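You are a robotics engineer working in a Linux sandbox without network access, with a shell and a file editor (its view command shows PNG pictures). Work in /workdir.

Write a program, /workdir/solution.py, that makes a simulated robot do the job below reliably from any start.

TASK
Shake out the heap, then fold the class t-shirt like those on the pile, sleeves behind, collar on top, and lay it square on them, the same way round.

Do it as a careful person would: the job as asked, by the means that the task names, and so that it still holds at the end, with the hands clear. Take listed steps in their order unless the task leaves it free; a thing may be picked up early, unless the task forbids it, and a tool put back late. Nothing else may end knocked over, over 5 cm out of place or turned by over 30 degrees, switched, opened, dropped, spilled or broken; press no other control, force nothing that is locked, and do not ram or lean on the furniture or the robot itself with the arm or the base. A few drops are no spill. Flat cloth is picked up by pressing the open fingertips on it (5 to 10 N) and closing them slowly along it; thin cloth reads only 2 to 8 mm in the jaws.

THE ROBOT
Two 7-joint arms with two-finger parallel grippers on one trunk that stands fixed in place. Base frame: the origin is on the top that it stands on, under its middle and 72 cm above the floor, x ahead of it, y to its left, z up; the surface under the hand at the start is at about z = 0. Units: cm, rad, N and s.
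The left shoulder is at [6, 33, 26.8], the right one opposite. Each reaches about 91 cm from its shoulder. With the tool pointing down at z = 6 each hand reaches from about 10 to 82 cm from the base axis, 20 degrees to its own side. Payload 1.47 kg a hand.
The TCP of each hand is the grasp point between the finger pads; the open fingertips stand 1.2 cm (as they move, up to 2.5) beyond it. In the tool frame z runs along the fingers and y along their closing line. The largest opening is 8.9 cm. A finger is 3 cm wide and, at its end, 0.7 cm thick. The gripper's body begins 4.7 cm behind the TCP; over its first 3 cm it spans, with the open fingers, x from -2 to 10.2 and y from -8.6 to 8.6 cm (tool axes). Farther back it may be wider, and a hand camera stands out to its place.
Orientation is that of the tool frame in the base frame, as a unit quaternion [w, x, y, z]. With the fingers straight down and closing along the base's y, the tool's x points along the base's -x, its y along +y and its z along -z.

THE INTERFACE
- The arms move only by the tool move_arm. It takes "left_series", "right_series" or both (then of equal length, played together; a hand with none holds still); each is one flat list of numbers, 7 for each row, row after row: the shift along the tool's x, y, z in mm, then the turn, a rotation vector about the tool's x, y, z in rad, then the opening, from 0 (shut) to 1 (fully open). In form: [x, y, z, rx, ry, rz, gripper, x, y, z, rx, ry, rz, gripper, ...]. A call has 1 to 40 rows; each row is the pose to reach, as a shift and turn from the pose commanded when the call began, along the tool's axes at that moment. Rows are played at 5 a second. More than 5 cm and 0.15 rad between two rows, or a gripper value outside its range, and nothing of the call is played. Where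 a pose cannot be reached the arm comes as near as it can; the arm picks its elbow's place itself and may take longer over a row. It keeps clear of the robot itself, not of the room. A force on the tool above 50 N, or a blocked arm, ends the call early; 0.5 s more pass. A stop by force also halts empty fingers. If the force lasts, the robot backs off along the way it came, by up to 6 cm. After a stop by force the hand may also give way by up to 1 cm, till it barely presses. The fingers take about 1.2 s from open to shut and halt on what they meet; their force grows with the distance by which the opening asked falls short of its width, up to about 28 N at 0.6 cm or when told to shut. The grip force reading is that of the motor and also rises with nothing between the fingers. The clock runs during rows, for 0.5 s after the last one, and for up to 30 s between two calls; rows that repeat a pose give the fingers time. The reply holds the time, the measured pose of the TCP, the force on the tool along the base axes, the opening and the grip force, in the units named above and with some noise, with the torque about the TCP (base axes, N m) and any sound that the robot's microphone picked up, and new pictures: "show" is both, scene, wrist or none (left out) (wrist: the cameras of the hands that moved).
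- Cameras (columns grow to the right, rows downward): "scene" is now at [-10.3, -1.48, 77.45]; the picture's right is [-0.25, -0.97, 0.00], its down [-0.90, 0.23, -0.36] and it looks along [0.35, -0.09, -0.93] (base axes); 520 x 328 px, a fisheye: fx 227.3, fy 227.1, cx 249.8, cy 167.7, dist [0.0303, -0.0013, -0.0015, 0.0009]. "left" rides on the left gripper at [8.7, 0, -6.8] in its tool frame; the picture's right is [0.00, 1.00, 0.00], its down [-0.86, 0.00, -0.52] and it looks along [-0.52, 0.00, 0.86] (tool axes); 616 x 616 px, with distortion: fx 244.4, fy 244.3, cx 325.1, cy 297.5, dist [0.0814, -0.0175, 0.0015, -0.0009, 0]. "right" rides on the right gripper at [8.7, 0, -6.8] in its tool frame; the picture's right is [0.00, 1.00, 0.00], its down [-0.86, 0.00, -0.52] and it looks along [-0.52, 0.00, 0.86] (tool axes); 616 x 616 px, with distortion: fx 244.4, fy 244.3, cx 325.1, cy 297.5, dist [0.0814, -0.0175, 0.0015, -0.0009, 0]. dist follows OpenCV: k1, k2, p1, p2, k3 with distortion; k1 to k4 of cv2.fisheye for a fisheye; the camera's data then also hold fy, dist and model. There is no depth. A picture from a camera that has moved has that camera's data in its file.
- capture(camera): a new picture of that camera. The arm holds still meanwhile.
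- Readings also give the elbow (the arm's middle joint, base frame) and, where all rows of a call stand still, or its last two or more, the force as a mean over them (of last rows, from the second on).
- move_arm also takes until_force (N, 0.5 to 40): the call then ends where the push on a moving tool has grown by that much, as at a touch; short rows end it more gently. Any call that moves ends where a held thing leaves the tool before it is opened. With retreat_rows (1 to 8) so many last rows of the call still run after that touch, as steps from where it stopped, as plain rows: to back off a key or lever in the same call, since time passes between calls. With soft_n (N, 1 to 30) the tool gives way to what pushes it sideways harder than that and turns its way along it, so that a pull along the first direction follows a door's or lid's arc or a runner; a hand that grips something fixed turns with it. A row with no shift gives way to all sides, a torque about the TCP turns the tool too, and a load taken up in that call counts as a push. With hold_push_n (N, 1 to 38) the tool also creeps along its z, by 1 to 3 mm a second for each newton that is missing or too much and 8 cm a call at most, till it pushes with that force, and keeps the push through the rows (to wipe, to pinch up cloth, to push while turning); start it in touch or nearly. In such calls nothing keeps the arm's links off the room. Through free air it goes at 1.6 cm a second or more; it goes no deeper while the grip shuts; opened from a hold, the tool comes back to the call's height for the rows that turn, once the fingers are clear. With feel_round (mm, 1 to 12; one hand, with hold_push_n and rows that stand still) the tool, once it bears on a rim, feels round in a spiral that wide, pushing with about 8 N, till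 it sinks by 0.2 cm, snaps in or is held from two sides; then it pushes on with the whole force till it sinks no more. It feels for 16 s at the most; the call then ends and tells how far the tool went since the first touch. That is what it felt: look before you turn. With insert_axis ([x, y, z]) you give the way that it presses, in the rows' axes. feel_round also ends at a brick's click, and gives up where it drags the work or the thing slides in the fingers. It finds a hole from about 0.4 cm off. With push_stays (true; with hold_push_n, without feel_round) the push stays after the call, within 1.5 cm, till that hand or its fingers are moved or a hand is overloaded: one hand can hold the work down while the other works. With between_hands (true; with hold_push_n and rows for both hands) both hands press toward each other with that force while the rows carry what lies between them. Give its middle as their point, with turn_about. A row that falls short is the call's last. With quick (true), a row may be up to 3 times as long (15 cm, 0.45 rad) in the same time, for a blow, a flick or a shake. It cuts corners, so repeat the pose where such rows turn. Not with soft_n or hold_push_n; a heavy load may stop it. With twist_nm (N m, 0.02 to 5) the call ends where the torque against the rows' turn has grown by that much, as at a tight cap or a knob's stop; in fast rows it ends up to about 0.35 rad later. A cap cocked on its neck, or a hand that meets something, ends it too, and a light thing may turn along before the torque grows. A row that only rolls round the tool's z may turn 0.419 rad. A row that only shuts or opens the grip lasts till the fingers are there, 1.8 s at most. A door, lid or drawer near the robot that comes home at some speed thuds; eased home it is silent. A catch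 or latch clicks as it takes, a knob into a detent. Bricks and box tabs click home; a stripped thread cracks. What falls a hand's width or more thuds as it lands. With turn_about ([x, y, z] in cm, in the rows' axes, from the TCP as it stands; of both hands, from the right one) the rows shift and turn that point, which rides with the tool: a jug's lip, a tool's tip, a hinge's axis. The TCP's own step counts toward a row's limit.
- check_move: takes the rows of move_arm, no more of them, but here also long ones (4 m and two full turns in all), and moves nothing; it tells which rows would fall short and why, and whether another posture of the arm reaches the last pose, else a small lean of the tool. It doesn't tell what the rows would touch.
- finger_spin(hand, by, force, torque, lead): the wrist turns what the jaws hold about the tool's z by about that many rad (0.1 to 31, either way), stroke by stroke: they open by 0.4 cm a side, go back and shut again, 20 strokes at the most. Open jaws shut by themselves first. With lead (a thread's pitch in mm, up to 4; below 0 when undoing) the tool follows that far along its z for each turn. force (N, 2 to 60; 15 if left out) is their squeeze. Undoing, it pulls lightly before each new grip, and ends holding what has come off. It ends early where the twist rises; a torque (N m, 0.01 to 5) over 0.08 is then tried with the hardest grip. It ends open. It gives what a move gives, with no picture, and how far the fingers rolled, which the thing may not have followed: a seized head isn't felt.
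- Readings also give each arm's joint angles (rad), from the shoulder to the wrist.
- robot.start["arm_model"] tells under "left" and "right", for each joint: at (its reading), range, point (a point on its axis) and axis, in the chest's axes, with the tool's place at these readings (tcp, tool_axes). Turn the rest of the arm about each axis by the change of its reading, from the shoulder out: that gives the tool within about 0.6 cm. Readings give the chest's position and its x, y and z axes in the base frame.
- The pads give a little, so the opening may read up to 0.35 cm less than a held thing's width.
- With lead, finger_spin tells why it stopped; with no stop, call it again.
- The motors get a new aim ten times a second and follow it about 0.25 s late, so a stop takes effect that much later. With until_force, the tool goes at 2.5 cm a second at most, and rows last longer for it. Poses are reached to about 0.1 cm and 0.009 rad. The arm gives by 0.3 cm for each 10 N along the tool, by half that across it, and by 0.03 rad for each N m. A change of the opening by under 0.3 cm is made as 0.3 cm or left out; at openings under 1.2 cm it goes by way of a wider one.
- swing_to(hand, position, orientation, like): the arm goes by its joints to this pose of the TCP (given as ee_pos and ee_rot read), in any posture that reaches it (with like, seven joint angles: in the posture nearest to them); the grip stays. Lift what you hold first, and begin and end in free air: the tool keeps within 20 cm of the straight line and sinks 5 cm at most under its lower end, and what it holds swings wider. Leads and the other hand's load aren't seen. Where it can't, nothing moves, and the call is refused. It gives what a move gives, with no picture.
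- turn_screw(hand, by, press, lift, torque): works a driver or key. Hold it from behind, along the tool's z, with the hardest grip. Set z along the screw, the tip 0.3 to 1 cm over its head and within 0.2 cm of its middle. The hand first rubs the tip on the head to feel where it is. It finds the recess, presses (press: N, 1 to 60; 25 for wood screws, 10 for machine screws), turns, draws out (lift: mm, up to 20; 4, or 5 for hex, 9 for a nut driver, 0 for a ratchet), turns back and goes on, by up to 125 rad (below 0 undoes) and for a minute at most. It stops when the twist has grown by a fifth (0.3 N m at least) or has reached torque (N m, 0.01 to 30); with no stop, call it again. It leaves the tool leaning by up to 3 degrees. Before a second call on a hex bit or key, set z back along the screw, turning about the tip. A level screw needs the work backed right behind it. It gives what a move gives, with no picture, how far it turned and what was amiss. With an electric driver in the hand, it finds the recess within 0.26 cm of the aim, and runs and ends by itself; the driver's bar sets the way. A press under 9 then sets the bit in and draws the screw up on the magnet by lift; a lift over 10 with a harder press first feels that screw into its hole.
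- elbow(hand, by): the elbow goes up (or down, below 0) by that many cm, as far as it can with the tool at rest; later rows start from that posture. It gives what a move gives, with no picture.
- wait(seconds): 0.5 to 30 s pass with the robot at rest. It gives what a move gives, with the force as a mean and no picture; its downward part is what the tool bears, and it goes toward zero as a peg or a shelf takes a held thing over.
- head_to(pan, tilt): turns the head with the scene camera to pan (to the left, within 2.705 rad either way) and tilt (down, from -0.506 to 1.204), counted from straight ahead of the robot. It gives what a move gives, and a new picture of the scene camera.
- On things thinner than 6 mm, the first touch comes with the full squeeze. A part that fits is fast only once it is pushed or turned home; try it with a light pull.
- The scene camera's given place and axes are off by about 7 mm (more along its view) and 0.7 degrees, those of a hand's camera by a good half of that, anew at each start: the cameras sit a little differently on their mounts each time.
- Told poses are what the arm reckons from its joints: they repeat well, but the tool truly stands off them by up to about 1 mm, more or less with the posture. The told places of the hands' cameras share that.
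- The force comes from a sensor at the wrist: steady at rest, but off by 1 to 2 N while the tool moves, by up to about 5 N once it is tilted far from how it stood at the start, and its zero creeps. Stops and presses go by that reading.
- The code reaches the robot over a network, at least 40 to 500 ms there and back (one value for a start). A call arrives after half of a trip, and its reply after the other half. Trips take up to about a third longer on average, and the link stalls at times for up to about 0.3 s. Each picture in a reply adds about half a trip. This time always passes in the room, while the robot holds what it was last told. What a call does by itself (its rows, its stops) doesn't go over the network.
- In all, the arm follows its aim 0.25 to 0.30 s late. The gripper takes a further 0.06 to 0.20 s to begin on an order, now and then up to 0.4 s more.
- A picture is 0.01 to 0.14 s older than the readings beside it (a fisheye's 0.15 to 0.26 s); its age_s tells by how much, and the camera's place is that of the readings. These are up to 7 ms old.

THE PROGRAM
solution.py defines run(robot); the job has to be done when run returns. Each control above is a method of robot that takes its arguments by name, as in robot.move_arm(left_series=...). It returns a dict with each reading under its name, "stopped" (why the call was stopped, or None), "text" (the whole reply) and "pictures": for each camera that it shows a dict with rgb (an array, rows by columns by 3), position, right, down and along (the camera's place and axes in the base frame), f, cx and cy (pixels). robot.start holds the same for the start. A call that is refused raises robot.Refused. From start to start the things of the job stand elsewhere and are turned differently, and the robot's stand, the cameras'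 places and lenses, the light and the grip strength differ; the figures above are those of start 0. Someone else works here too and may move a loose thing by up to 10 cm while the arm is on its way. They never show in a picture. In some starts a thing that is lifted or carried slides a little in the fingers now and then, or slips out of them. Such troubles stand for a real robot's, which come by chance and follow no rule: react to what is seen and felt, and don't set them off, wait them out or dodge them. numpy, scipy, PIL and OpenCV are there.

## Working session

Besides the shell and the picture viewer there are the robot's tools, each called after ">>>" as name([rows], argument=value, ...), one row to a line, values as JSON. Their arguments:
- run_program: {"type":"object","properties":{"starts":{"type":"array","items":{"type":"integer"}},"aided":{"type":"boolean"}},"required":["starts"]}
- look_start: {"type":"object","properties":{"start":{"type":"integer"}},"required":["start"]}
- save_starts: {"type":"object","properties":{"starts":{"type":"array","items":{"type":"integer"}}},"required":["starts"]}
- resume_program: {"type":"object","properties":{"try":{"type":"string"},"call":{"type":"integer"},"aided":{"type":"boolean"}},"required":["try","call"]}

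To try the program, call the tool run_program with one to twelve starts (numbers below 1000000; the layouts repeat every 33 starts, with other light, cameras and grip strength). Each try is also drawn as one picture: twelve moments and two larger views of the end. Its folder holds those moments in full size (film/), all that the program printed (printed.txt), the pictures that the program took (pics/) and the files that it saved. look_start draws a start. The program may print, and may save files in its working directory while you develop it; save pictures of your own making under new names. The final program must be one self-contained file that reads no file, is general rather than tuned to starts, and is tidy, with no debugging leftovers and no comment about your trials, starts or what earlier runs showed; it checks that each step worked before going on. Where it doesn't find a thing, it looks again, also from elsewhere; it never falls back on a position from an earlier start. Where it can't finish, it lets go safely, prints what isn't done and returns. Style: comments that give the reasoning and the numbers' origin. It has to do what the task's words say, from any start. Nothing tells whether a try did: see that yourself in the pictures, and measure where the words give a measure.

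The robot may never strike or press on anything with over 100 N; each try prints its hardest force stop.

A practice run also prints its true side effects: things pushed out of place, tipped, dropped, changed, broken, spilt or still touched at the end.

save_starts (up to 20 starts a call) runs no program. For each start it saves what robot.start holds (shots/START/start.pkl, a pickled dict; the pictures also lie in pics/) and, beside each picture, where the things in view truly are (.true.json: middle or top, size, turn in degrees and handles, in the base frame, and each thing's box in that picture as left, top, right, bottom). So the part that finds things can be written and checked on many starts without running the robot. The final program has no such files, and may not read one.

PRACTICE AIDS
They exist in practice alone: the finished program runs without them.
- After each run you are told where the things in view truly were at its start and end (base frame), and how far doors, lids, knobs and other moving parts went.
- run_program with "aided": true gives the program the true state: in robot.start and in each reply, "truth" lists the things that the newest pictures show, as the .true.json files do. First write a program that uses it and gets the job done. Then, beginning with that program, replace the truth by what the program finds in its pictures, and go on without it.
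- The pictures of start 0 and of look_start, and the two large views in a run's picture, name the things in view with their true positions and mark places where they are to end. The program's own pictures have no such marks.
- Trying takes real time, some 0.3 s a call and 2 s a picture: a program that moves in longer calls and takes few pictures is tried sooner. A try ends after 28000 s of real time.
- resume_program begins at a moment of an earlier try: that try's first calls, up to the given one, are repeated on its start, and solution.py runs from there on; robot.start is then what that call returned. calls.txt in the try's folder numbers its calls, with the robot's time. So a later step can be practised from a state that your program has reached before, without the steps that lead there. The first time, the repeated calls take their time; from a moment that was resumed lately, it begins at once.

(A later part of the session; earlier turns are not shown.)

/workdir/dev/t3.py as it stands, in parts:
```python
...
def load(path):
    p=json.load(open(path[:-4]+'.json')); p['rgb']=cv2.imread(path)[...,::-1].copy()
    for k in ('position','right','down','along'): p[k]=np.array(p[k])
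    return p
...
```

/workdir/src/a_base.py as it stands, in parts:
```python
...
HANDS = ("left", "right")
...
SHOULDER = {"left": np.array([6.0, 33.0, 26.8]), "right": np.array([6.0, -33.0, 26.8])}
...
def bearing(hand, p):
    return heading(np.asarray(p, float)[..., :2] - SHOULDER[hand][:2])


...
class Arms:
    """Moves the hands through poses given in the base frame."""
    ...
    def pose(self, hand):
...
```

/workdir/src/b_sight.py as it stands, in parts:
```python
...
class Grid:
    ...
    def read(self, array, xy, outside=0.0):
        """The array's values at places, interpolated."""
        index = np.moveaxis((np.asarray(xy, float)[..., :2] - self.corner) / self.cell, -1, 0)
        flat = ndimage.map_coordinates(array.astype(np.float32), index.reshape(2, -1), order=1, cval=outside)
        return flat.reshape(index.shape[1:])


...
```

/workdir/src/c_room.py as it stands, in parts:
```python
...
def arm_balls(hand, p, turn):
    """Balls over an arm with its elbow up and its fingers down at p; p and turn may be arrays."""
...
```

View /workdir/start0/pics/000_scene.png

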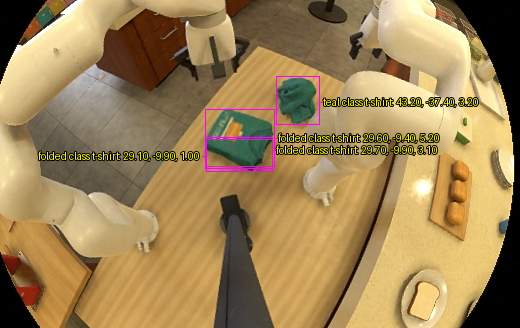

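View /workdir/runs/007_start1/film.png

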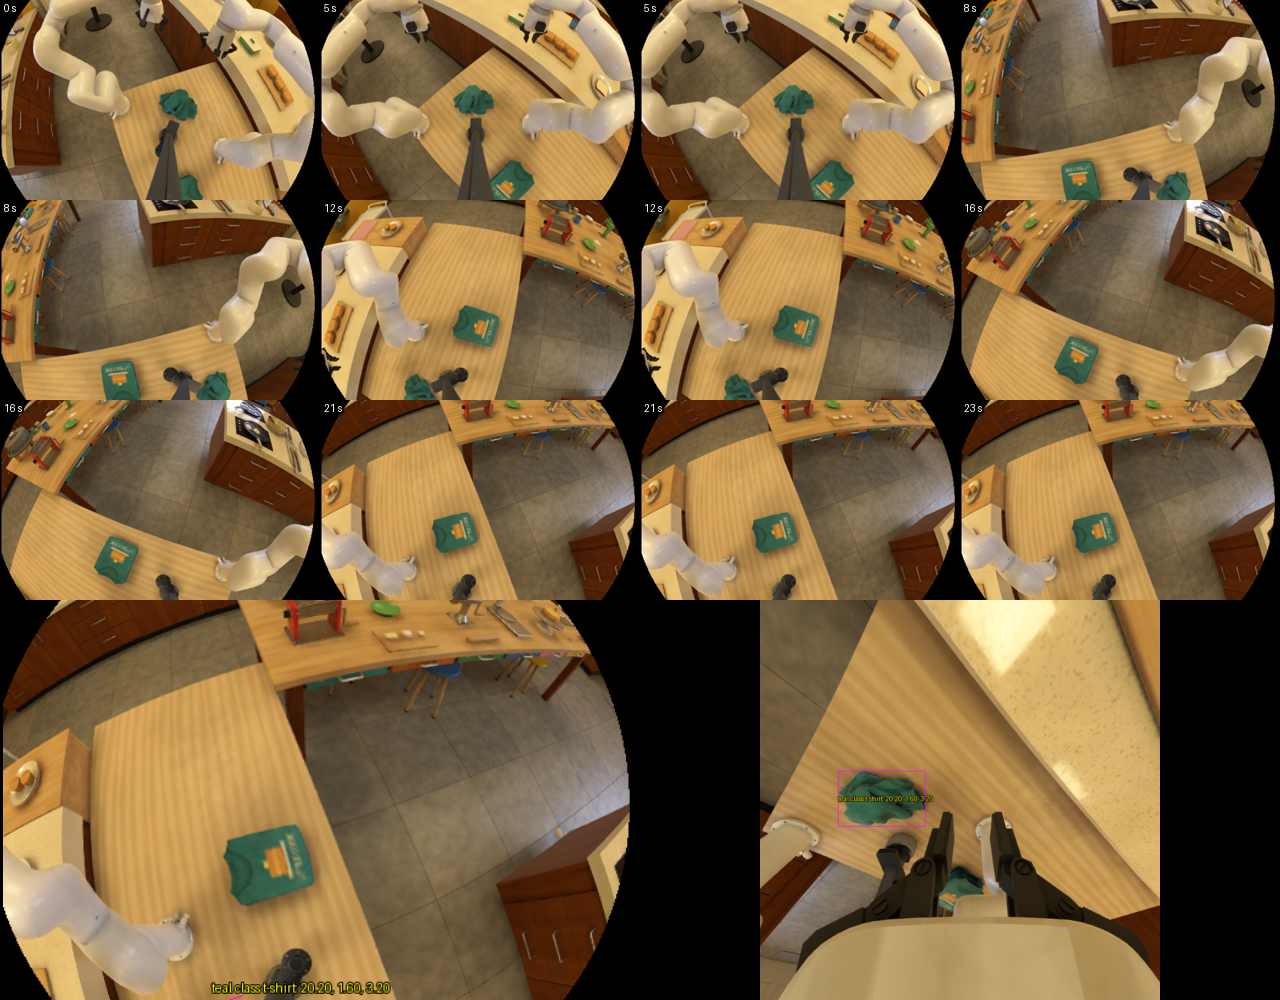

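```bash
cd /workdir; for s in 3 4 5 6 8 9 10 12 13 18; do echo $s $(grep -c . runs/007_start$s/log.txt) $(grep held runs/007_start$s/log.txt) $(grep 'truth end' runs/007_start$s/log.txt | cut -c1-250); done; ls runs/007_start3/pics | head -50; cat shots/1/pics/000_scene.true.json | head -c 2500
```

```text
3 37 held {'right': np.int64(3), 'left': np.int64(1)} truth end own [[19.7, 9.4, 2.8], [10.5, 9.7, 0.2], [13.2, -4.0, 0.1], [34.2, 26.0, -0.6]] neck [33.3, 2.2, 3.7] open 0.45 top 6.1
4 31 held {'right': np.int64(3), 'left': np.int64(2)} 19 [531 t=60.4] run<<module> L 13.6,6.0,35.8 w0.68 F-0 q0.2,-0.9,0.6,2.2,0.5,1.7,1.5 R 40.9,-21.2,35.9 w0.0 F0 q0.3,-0.4,0.0,2.0,0.0,1.5,-0.5 stopped in row 5 (right hand): the held thing left the tool; the commanded pose is now the measured one truth end own [[16.9, 12.5, 0.8], [7.0, 4.6, 0.2], [13.2, 9.2, 7.7], [21.4, 8.8, 0.1]] neck [21.4, 8.0, 1.1] open 0.18 top 9.6
5 37 held {'right': np.int64(3), 'left': np.int64(1)} truth end own [[28.5, 6.1, 0.2], [17.1, 11.6, 0.2], [15.0, -3.9, 0.1], [55.7, -8.4, 0.1]] neck [37.4, -13.6, 0.2] open 0.52 top 4.5
6 31 held {'right': np.int64(3), 'left': np.int64(2)} truth end own [[35.1, -23.8, 0.2], [22.6, -0.9, 0.2], [12.4, 11.2, 1.0], [38.5, -13.7, 2.3]] neck [24.7, 5.8, 2.4] open 0.42 top 5.9
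8 31 held {'right': np.int64(3), 'left': np.int64(2)} truth end own [[33.8, -19.0, 0.4], [15.2, 2.2, 0.3], [18.9, 15.1, 1.0], [49.3, -14.3, 0.7]] neck [29.1, -5.4, 2.2] open 0.46 top 4.3
9 37 held {'right': np.int64(3), 'left': np.int64(1)} 21 [561 t=69.5] run<<module> L 26.4,-3.0,15.3 w0.0 F0 q0.6,-0.1,0.4,2.4,0.1,0.9,-0.2 R 44.0,-26.9,23.7 w0.32 F-0 q0.3,-0.3,-0.1,2.3,-0.0,1.1,-1.0 stopped in row 4 (left hand): the held thing left the tool; the commanded pose is now the measured one truth end own [[48.2, -21.2, 1.4], [36.1, -12.3, 0.9], [50.3, -17.3, 0.1], [52.0, -7.2, 0.7]] neck [41.4, -19.1, 2.4] open 0.21 top 8.9
10 31 held {'right': np.int64(3), 'left': np.int64(2)} truth end own [[35.0, -19.2, 0.2], [15.7, 1.5, 0.2], [17.7, 11.6, 0.8], [42.4, -15.3, 2.8]] neck [28.6, -4.4, 3.5] open 0.39 top 5.2
12 31 held {'right': np.int64(3), 'left': np.int64(2)} truth end own [[34.1, -18.8, 0.6], [15.1, 1.7, 0.2], [25.1, 19.0, 0.9], [53.0, -9.4, 1.3]] neck [35.8, 5.1, 1.4] open 0.55 top 5.1
13 37 held {'right': np.int64(3), 'left': np.int64(1)} 22 [556 t=66.4] run<<module> L 20.9,13.0,45.8 w0.25 F-0 q0.5,-0.7,0.2,1.9,0.2,1.9,-0.1 R 47.6,-13.8,45.9 w0.0 F-0 q0.7,0.0,-0.3,1.3,0.0,1.8,-1.9 stopped in row 11 (right hand): the held thing left the tool; the commanded pose is now the measured one truth end own [[18.7, 7.0, 2.5], [18.0, 8.3, 0.3], [9.9, 7.9, 0.1], [19.0, 0.1, 5.3]] neck [7.6, 3.4, 2.7] open 0.26 top 8.4
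18 31 held {'right': np.int64(3), 'left': np.int64(2)} truth end own [[33.8, -17.1, 0.2], [15.9, 3.6, 0.2], [23.9, 18.1, 0.1], [53.2, -9.6, 0.5]] neck [33.7, 1.1, 3.3] open 0.53 top 4.7
000_left.json
000_left.png
000_right.json
000_right.png
000_scene.json
000_scene.png
001_scene.json
001_scene.png
009_scene.json
009_scene.png
010_scene.json
010_scene.png
013_right.json
013_right.png
015_scene.json
015_scene.png
016_scene.json
016_scene.png
018_left.json
018_left.png
020_scene.json
020_scene.png
021_left.json
021_left.png
021_right.json
021_right.png
021_scene.json
021_scene.png
022_scene.json
022_scene.png
024_left.json
024_left.png
027_scene.json
027_scene.png
028_scene.json
028_scene.png
030_left.json
030_left.png
030_right.json
030_right.png
030_scene.json
030_scene.png
{"time_s": 0.0, "things": [{"name": "teal class t-shirt", "centre": [20.2, 1.6, 3.2], "corners": [[21.7, 13.7, 0.4], [16.3, 12.2, 0.4], [15.7, -10.3, 0.9], [24.5, -8.4, 0.2]], "top_z": 11.1, "own_corners": [[14.1, 6.7, 0.1], [20.0, 2.3, 0.1], [17.2, -9.0, 0.1], [21.4, 11.0, 0.1]], "lies_open": 0.21, "neck": [24.9, -5.7, 0.5], "box": [259, 145, 321, 200]}]}
```

View /workdir/runs/007_start3/film.png

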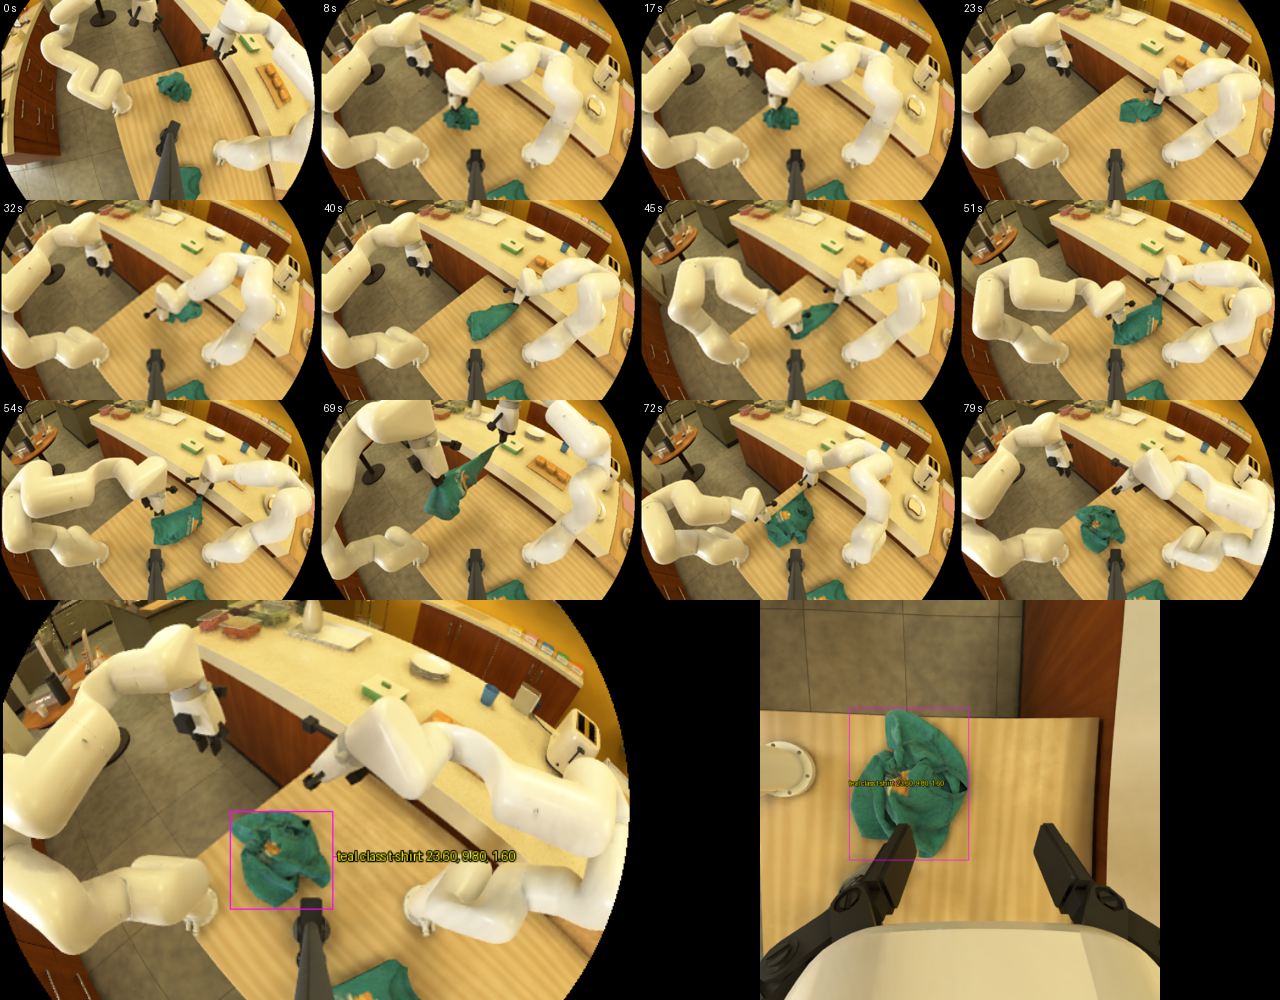

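View /workdir/runs/007_start12/film.png

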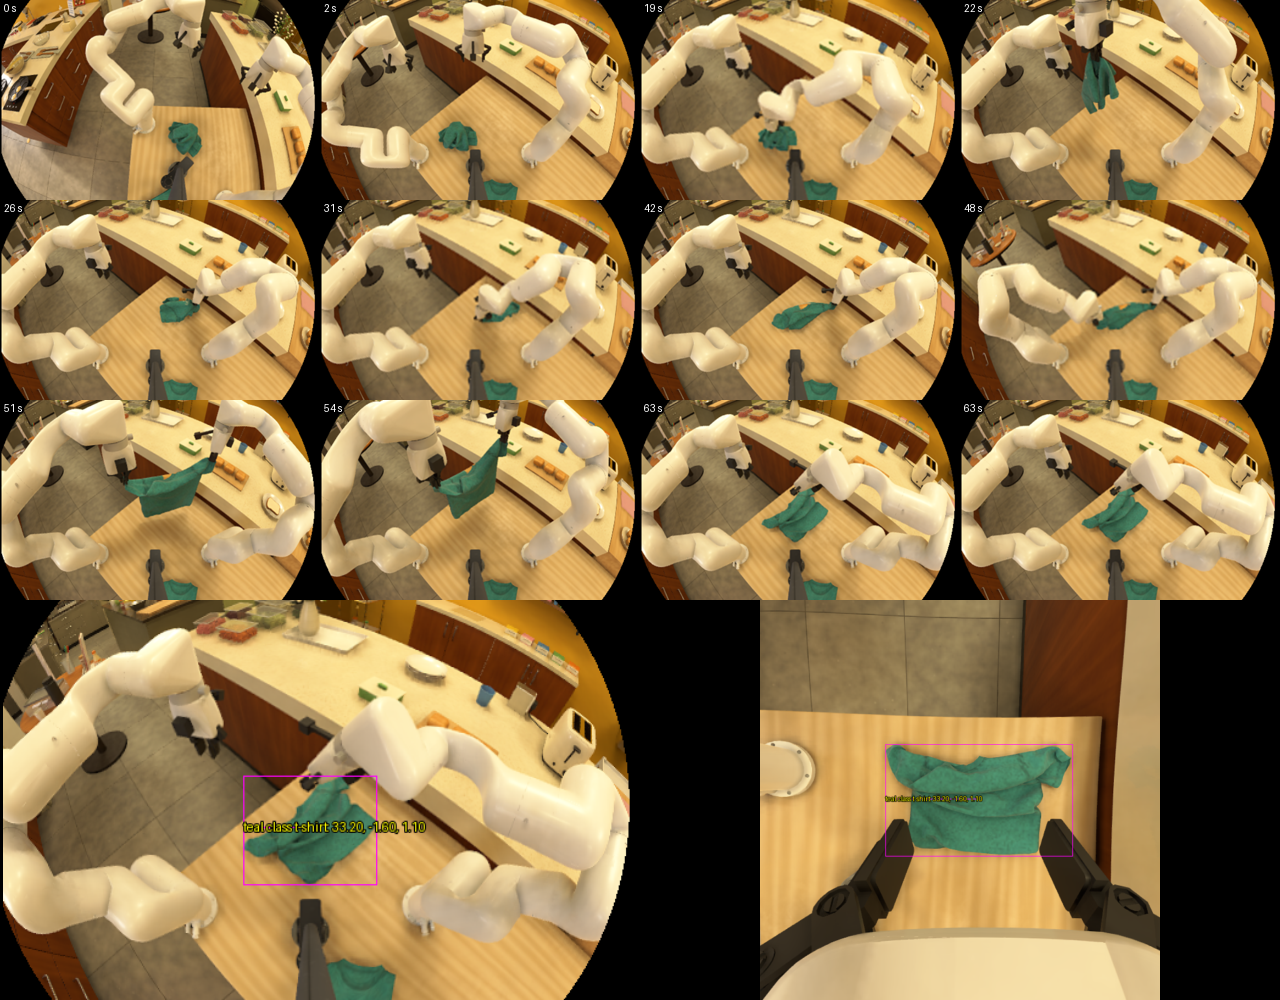

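```bash
cd /workdir; cut -c1-230 runs/007_start12/log.txt
```

```text
   truth  own [[11.7, 15.9, 0.1], [17.2, 11.1, 0.1], [13.4, 0.1, 0.1], [19.4, 19.6, 0.1]] neck [21.3, 2.6, 0.5] open 0.21 top 11.1
1 [10 t=1.7] run<<module> L 39.5,36.4,35.6 w8.87 F0 q1.3,-0.9,-0.8,2.1,-0.6,1.8,-2.5 R 46.3,0.7,33.9 w8.87 F0 q0.6,0.2,0.2,1.5,-0.0,1.5,-2.4  
2 [12 t=4.2] run<<module> L 36.0,24.0,35.0 w3.01 F0 q0.6,-0.6,-0.2,2.2,-0.1,1.5,0.1 R 20.4,10.4,21.9 w4.96 F-0 q0.8,-0.0,0.4,2.1,0.0,1.1,-0.0  
3 [13 t=5.1] run<<module> L 36.0,24.0,35.0 w3.01 F-0 q0.6,-0.6,-0.2,2.2,-0.1,1.5,0.1 R 20.4,10.4,22.0 w4.96 F0 q0.8,-0.0,0.4,2.1,0.0,1.1,-0.0  
4 [14 t=6.1] run<<module> L 36.0,24.0,35.0 w3.01 F-0 q0.6,-0.6,-0.2,2.2,-0.1,1.5,0.1 R 20.4,10.4,22.0 w4.96 F0 q0.8,-0.0,0.4,2.1,0.0,1.1,-0.0  
5 [18 t=7.3] run<<module> L 36.0,24.0,35.0 w3.01 F-0 q0.6,-0.6,-0.2,2.2,-0.1,1.5,0.1 R 20.3,10.4,9.1 w4.96 F0 q0.8,0.2,0.4,2.3,-0.1,0.7,0.1  
6 [114 t=19.2] run<<module> L 36.0,24.0,35.0 w3.01 F-0 q0.6,-0.6,-0.2,2.2,-0.1,1.5,0.1 R 20.4,10.4,9.0 w0.53 F0 q0.8,0.2,0.4,2.3,-0.1,0.7,0.1  
7 [144 t=22.2] drag<run L 36.0,24.0,35.0 w3.01 F-0 q0.6,-0.6,-0.2,2.2,-0.1,1.5,0.1 R 27.1,5.9,52.0 w0.53 F-1 q0.7,0.1,0.4,1.0,-0.1,2.0,0.1  
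   truth hang own [[20.8, 6.3, 27.8], [26.0, 3.7, 31.8], [34.6, 6.7, 26.5], [22.1, 11.5, 23.6]] neck [31.3, 11.3, 29.5] open 0.15 top 51.8
8 [176 t=26.0] drag<run L 36.0,24.0,35.0 w3.01 F-0 q0.6,-0.6,-0.2,2.2,-0.1,1.5,0.1 R 39.0,-27.2,4.1 w0.53 F0 q0.4,-0.0,-0.2,2.7,-0.0,0.5,-1.0  
   truth dragged own [[27.1, -11.7, 0.2], [34.4, -17.5, 0.2], [41.0, -8.8, 0.1], [28.0, -4.2, 0.2]] neck [38.4, -7.4, 1.9] open 0.26 top 6.6
9 [195 t=28.7] run<<module> L 36.0,24.0,35.0 w3.01 F-0 q0.6,-0.6,-0.2,2.2,-0.1,1.5,0.1 R 39.0,-27.2,18.2 w2.94 F0 q0.4,-0.4,-0.2,2.6,-0.1,1.0,-0.9  
10 [201 t=31.1] pinch<run L 36.0,24.0,35.0 w3.01 F-0 q0.6,-0.6,-0.2,2.2,-0.1,1.5,0.1 R 28.6,-5.5,3.0 w2.94 F0 q0.5,0.1,0.4,2.7,-0.0,0.4,0.5  
11 [228 t=34.4] pinch<run L 36.0,24.0,35.0 w3.01 F-0 q0.6,-0.6,-0.2,2.2,-0.1,1.5,0.1 R 28.8,-5.4,2.7 w0.31 F6 q0.5,0.1,0.4,2.7,-0.1,0.4,0.5  
12 [256 t=37.9] drag<run L 36.0,24.0,35.0 w3.01 F-0 q0.6,-0.6,-0.2,2.2,-0.1,1.5,0.1 R 27.2,6.1,51.7 w0.31 F-0 q0.7,0.2,0.5,1.0,-0.1,2.0,0.1  
   truth hang own [[20.3, 6.9, 16.3], [24.6, 0.2, 0.9], [28.9, 9.6, 3.3], [27.3, 6.4, 49.0]] neck [23.3, 13.9, 27.2] open 0.14 top 50.5
13 [283 t=41.6] drag<run L 36.0,24.0,35.0 w3.01 F-0 q0.6,-0.6,-0.2,2.2,-0.1,1.5,0.1 R 39.3,-26.8,3.9 w0.31 F0 q0.3,-0.0,-0.1,2.7,0.0,0.4,-1.0  
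   truth dragged own [[22.6, -1.4, 0.2], [24.7, 1.8, 0.1], [25.1, 13.0, 0.3], [39.3, -26.5, 1.2]] neck [33.9, -4.4, 4.4] open 0.32 top 6.7
14 [300 t=44.1] pinch<run L 25.5,11.7,3.0 w3.01 F1 q0.6,-0.1,0.2,2.9,0.1,0.4,1.1 R 39.3,-26.8,3.9 w0.31 F0 q0.3,-0.0,-0.1,2.7,0.0,0.4,-1.0  
15 [337 t=47.8] pinch<run L 25.7,11.5,2.8 w0.37 F6 q0.6,-0.1,0.2,2.9,0.1,0.4,1.1 R 39.3,-26.8,3.9 w0.31 F0 q0.3,-0.0,-0.1,2.7,0.0,0.4,-1.0  
held {'right': np.int64(3), 'left': np.int64(2)}
16 [376 t=50.7] run<<module> L 26.0,11.5,41.7 w0.37 F-0 q0.6,-0.6,0.1,2.0,0.1,1.7,1.1 R 39.3,-26.7,42.0 w0.31 F-0 q0.3,-0.4,-0.1,1.9,-0.0,1.7,-1.0  
   truth diag own [[35.8, -22.1, 6.7], [28.9, 6.3, 6.8], [26.1, 11.5, 39.4], [39.3, -26.4, 39.3]] neck [32.4, -4.4, 33.4] open 0.24 top 40.8
17 [386 t=52.3] run<<module> L 30.0,11.5,56.7 w0.37 F-1 q0.6,-0.2,0.1,1.2,0.0,2.1,1.0 R 43.3,-26.7,57.0 w0.31 F-1 q0.3,0.0,-0.1,0.9,0.0,2.2,-1.0  
18 [409 t=54.3] run<<module> L 20.9,13.1,46.0 w0.31 F-1 q0.5,-0.7,0.2,1.9,0.1,1.9,1.5 R 47.7,-13.8,46.1 w0.31 F-0 q0.4,0.0,-0.0,1.3,-0.0,1.8,-0.4  
   truth sleeves own [[43.7, -11.7, 9.9], [25.6, 11.6, 10.5], [20.9, 13.2, 43.7], [47.9, -13.5, 43.4]] neck [33.7, 2.8, 36.3] open 0.23 top 44.9
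19 [451 t=57.7] run<<module> L 25.5,18.3,4.0 w0.31 F-0 q0.4,-0.4,0.4,3.0,0.3,0.5,1.3 R 52.9,-9.2,4.0 w0.31 F0 q0.5,0.5,-0.0,2.0,0.0,0.7,-0.3  
   truth laid own [[34.1, -18.8, 0.6], [15.1, 1.7, 0.2], [25.5, 18.4, 1.7], [53.0, -8.9, 1.3]] neck [35.8, 5.1, 1.3] open 0.54 top 5.1
20 [471 t=60.2] run<<module> L 25.5,18.4,18.1 w4.03 F0 q0.4,-0.8,0.3,2.8,0.2,1.1,1.3 R 52.9,-9.3,17.9 w4.03 F-0 q0.5,0.2,-0.0,1.9,0.0,1.0,-0.3  
21 [476 t=63.0] run<<module> L 36.1,23.9,34.9 w3.04 F-0 q0.5,-0.6,-0.2,2.2,-0.1,1.5,0.1 R 31.3,-2.6,30.0 w8.87 F0 q0.6,-0.7,0.2,2.6,0.2,0.7,-0.0  
   truth end own [[34.1, -18.8, 0.6], [15.1, 1.7, 0.2], [25.1, 19.0, 0.9], [53.0, -9.4, 1.3]] neck [35.8, 5.1, 1.4] open 0.55 top 5.1
```

```bash
cd /workdir; cat > dev/t5.py <<'E'
import pickle,glob
exec(''.join(open(f).read() for f in sorted(glob.glob('src/[abcd]_*.py'))))
class R: pass
for s in range(33):
    r=R(); r.start=pickle.load(open(f'shots/{s}/start.pkl','rb')); a=Arms(r)
    print(s,' | '.join(f"b{bearing(h,a.pose(h).p):5.1f} r{np.linalg.norm(a.pose(h).p[:2]-SHOULDER[h][:2]):3.0f} z{a.pose(h).p[2]:3.0f} roll{a.pose(h).turn-bearing(h,a.pose(h).p):5.1f} lean{np.linalg.norm(a.pose(h).lean):4.1f} e{r.start[h+'_elbow'][2]:3.0f}" for h in HANDS), round(float(gap(*[arm_balls(h,a.pose(h).p,a.pose(h).turn) for h in HANDS])),1))
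E
python3 dev/t5.py; ls runs/006_start*/pics | head -40; grep -h "open 0.[789]" runs/00[2-6]*/log.txt | cut -c1-200 | head
```

```text
0 b -1.0 r 45 z 37 roll -2.2 lean 0.0 e 56 | b -0.6 r 34 z 33 roll -2.5 lean 0.0 e 55 23.5
1 b -0.2 r 36 z 32 roll -3.0 lean 0.0 e 54 | b  0.7 r 43 z 31 roll  2.4 lean 0.0 e 57 16.1
2 b -1.0 r 45 z 37 roll -2.2 lean 0.0 e 56 | b -0.4 r 39 z 28 roll -2.7 lean 0.0 e 55 23.4
3 b -0.1 r 29 z 36 roll -3.0 lean 0.0 e 45 | b  0.7 r 45 z 31 roll  2.4 lean 0.0 e 56 17.9
4 b  0.1 r 37 z 29 roll  3.0 lean 0.0 e 55 | b  0.7 r 51 z 33 roll  2.5 lean 0.0 e 55 23.4
5 b  0.3 r 44 z 29 roll  2.9 lean 0.0 e 57 | b  0.7 r 53 z 36 roll  2.4 lean 0.0 e 55 28.2
6 b  0.4 r 40 z 33 roll  2.8 lean 0.0 e 56 | b  0.7 r 54 z 27 roll  2.4 lean 0.0 e 54 28.9
7 b -0.8 r 50 z 29 roll -2.3 lean 0.0 e 56 | b -0.4 r 39 z 27 roll -2.7 lean 0.0 e 56 27.0
8 b  0.5 r 34 z 37 roll  2.7 lean 0.0 e 55 | b  0.9 r 50 z 29 roll  2.3 lean 0.0 e 56 27.0
9 b  0.0 r 36 z 34 roll -3.2 lean 0.0 e 53 | b  0.7 r 51 z 27 roll  2.5 lean 0.0 e 55 21.0
10 b  0.5 r 34 z 33 roll  2.6 lean 0.0 e 55 | b  0.7 r 53 z 30 roll  2.4 lean 0.0 e 55 34.4
11 b -0.8 r 58 z 26 roll -2.3 lean 0.0 e 53 | b -0.3 r 38 z 27 roll -2.8 lean 0.0 e 55 19.3
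12 b  0.1 r 34 z 36 roll -3.2 lean 0.0 e 47 | b  0.7 r 53 z 34 roll  2.4 lean 0.0 e 55 20.6
13 b  0.1 r 40 z 32 roll  3.0 lean 0.0 e 56 | b  0.7 r 51 z 37 roll  2.5 lean 0.0 e 55 24.2
14 b -1.0 r 45 z 37 roll -2.2 lean 0.0 e 56 | b -0.3 r 29 z 35 roll -2.8 lean 0.0 e 52 21.9
15 b  0.3 r 37 z 36 roll  2.8 lean 0.0 e 56 | b  0.7 r 51 z 30 roll  2.5 lean 0.0 e 55 30.9
16 b  0.5 r 35 z 37 roll  2.7 lean 0.0 e 56 | b  0.7 r 52 z 32 roll  2.5 lean 0.0 e 55 33.7
17 b  0.5 r 38 z 32 roll  2.7 lean 0.0 e 56 | b  0.7 r 53 z 32 roll  2.4 lean 0.0 e 55 32.9
18 b  0.3 r 40 z 31 roll  2.8 lean 0.0 e 56 | b  0.6 r 50 z 27 roll  2.5 lean 0.0 e 56 32.7
19 b  0.4 r 39 z 28 roll  2.7 lean 0.0 e 56 | b  0.7 r 53 z 28 roll  2.4 lean 0.0 e 55 32.1
20 b  0.5 r 37 z 33 roll  2.6 lean 0.0 e 56 | b  0.9 r 52 z 35 roll  2.2 lean 0.0 e 55 24.8
21 b  0.3 r 43 z 27 roll  2.9 lean 0.0 e 56 | b  0.7 r 44 z 33 roll  2.4 lean 0.0 e 57 32.7
22 b  0.4 r 39 z 32 roll  2.8 lean 0.0 e 56 | b  0.8 r 57 z 30 roll  2.3 lean 0.0 e 53 21.9
23 b  0.1 r 36 z 32 roll  3.0 lean 0.0 e 55 | b  0.7 r 51 z 37 roll  2.5 lean 0.0 e 55 24.4
24 b  0.1 r 41 z 33 roll  3.0 lean 0.0 e 55 | b  0.7 r 44 z 32 roll  2.4 lean 0.0 e 57 27.1
25 b  0.6 r 37 z 34 roll  2.6 lean 0.0 e 56 | b  0.7 r 54 z 32 roll  2.4 lean 0.0 e 54 33.4
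26 b  0.2 r 32 z 37 roll  3.0 lean 0.0 e 53 | b  0.7 r 54 z 35 roll  2.4 lean 0.0 e 54 21.0
27 b  0.4 r 39 z 30 roll  2.7 lean 0.0 e 56 | b  0.8 r 50 z 33 roll  2.3 lean 0.0 e 56 27.3
28 b -0.7 r 56 z 29 roll -2.4 lean 0.0 e 53 | b -0.3 r 24 z 26 roll -2.8 lean 0.0 e 47 28.5
29 b -0.1 r 28 z 36 roll -3.1 lean 0.0 e 50 | b  0.6 r 50 z 35 roll  2.5 lean 0.0 e 56 21.2
30 b  0.4 r 42 z 34 roll  2.8 lean 0.0 e 56 | b  0.9 r 51 z 34 roll  2.3 lean 0.0 e 55 25.5
31 b -0.2 r 33 z 29 roll -2.9 lean 0.0 e 52 | b  0.5 r 57 z 27 roll  2.7 lean 0.0 e 52 22.8
32 b  0.3 r 40 z 37 roll  2.8 lean 0.0 e 55 | b  0.9 r 52 z 35 roll  2.3 lean 0.0 e 55 22.8
runs/006_start10/pics:
000_left.json
000_left.png
000_right.json
000_right.png
000_scene.json
000_scene.png
001_scene.json
001_scene.png
007_scene.json
007_scene.png
008_left.json
008_left.png
008_scene.json
008_scene.png
010_scene.json
010_scene.png
013_left.json
013_left.png
013_right.json
013_right.png
013_scene.json
013_scene.png
014_right.json
014_right.png
014_scene.json
014_scene.png
016_scene.json
016_scene.png
017_left.json
017_left.png
017_right.json
017_right.png
017_scene.json
017_scene.png
018_scene.json
018_scene.png
019_scene.json
019_scene.png
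022_left.json
```

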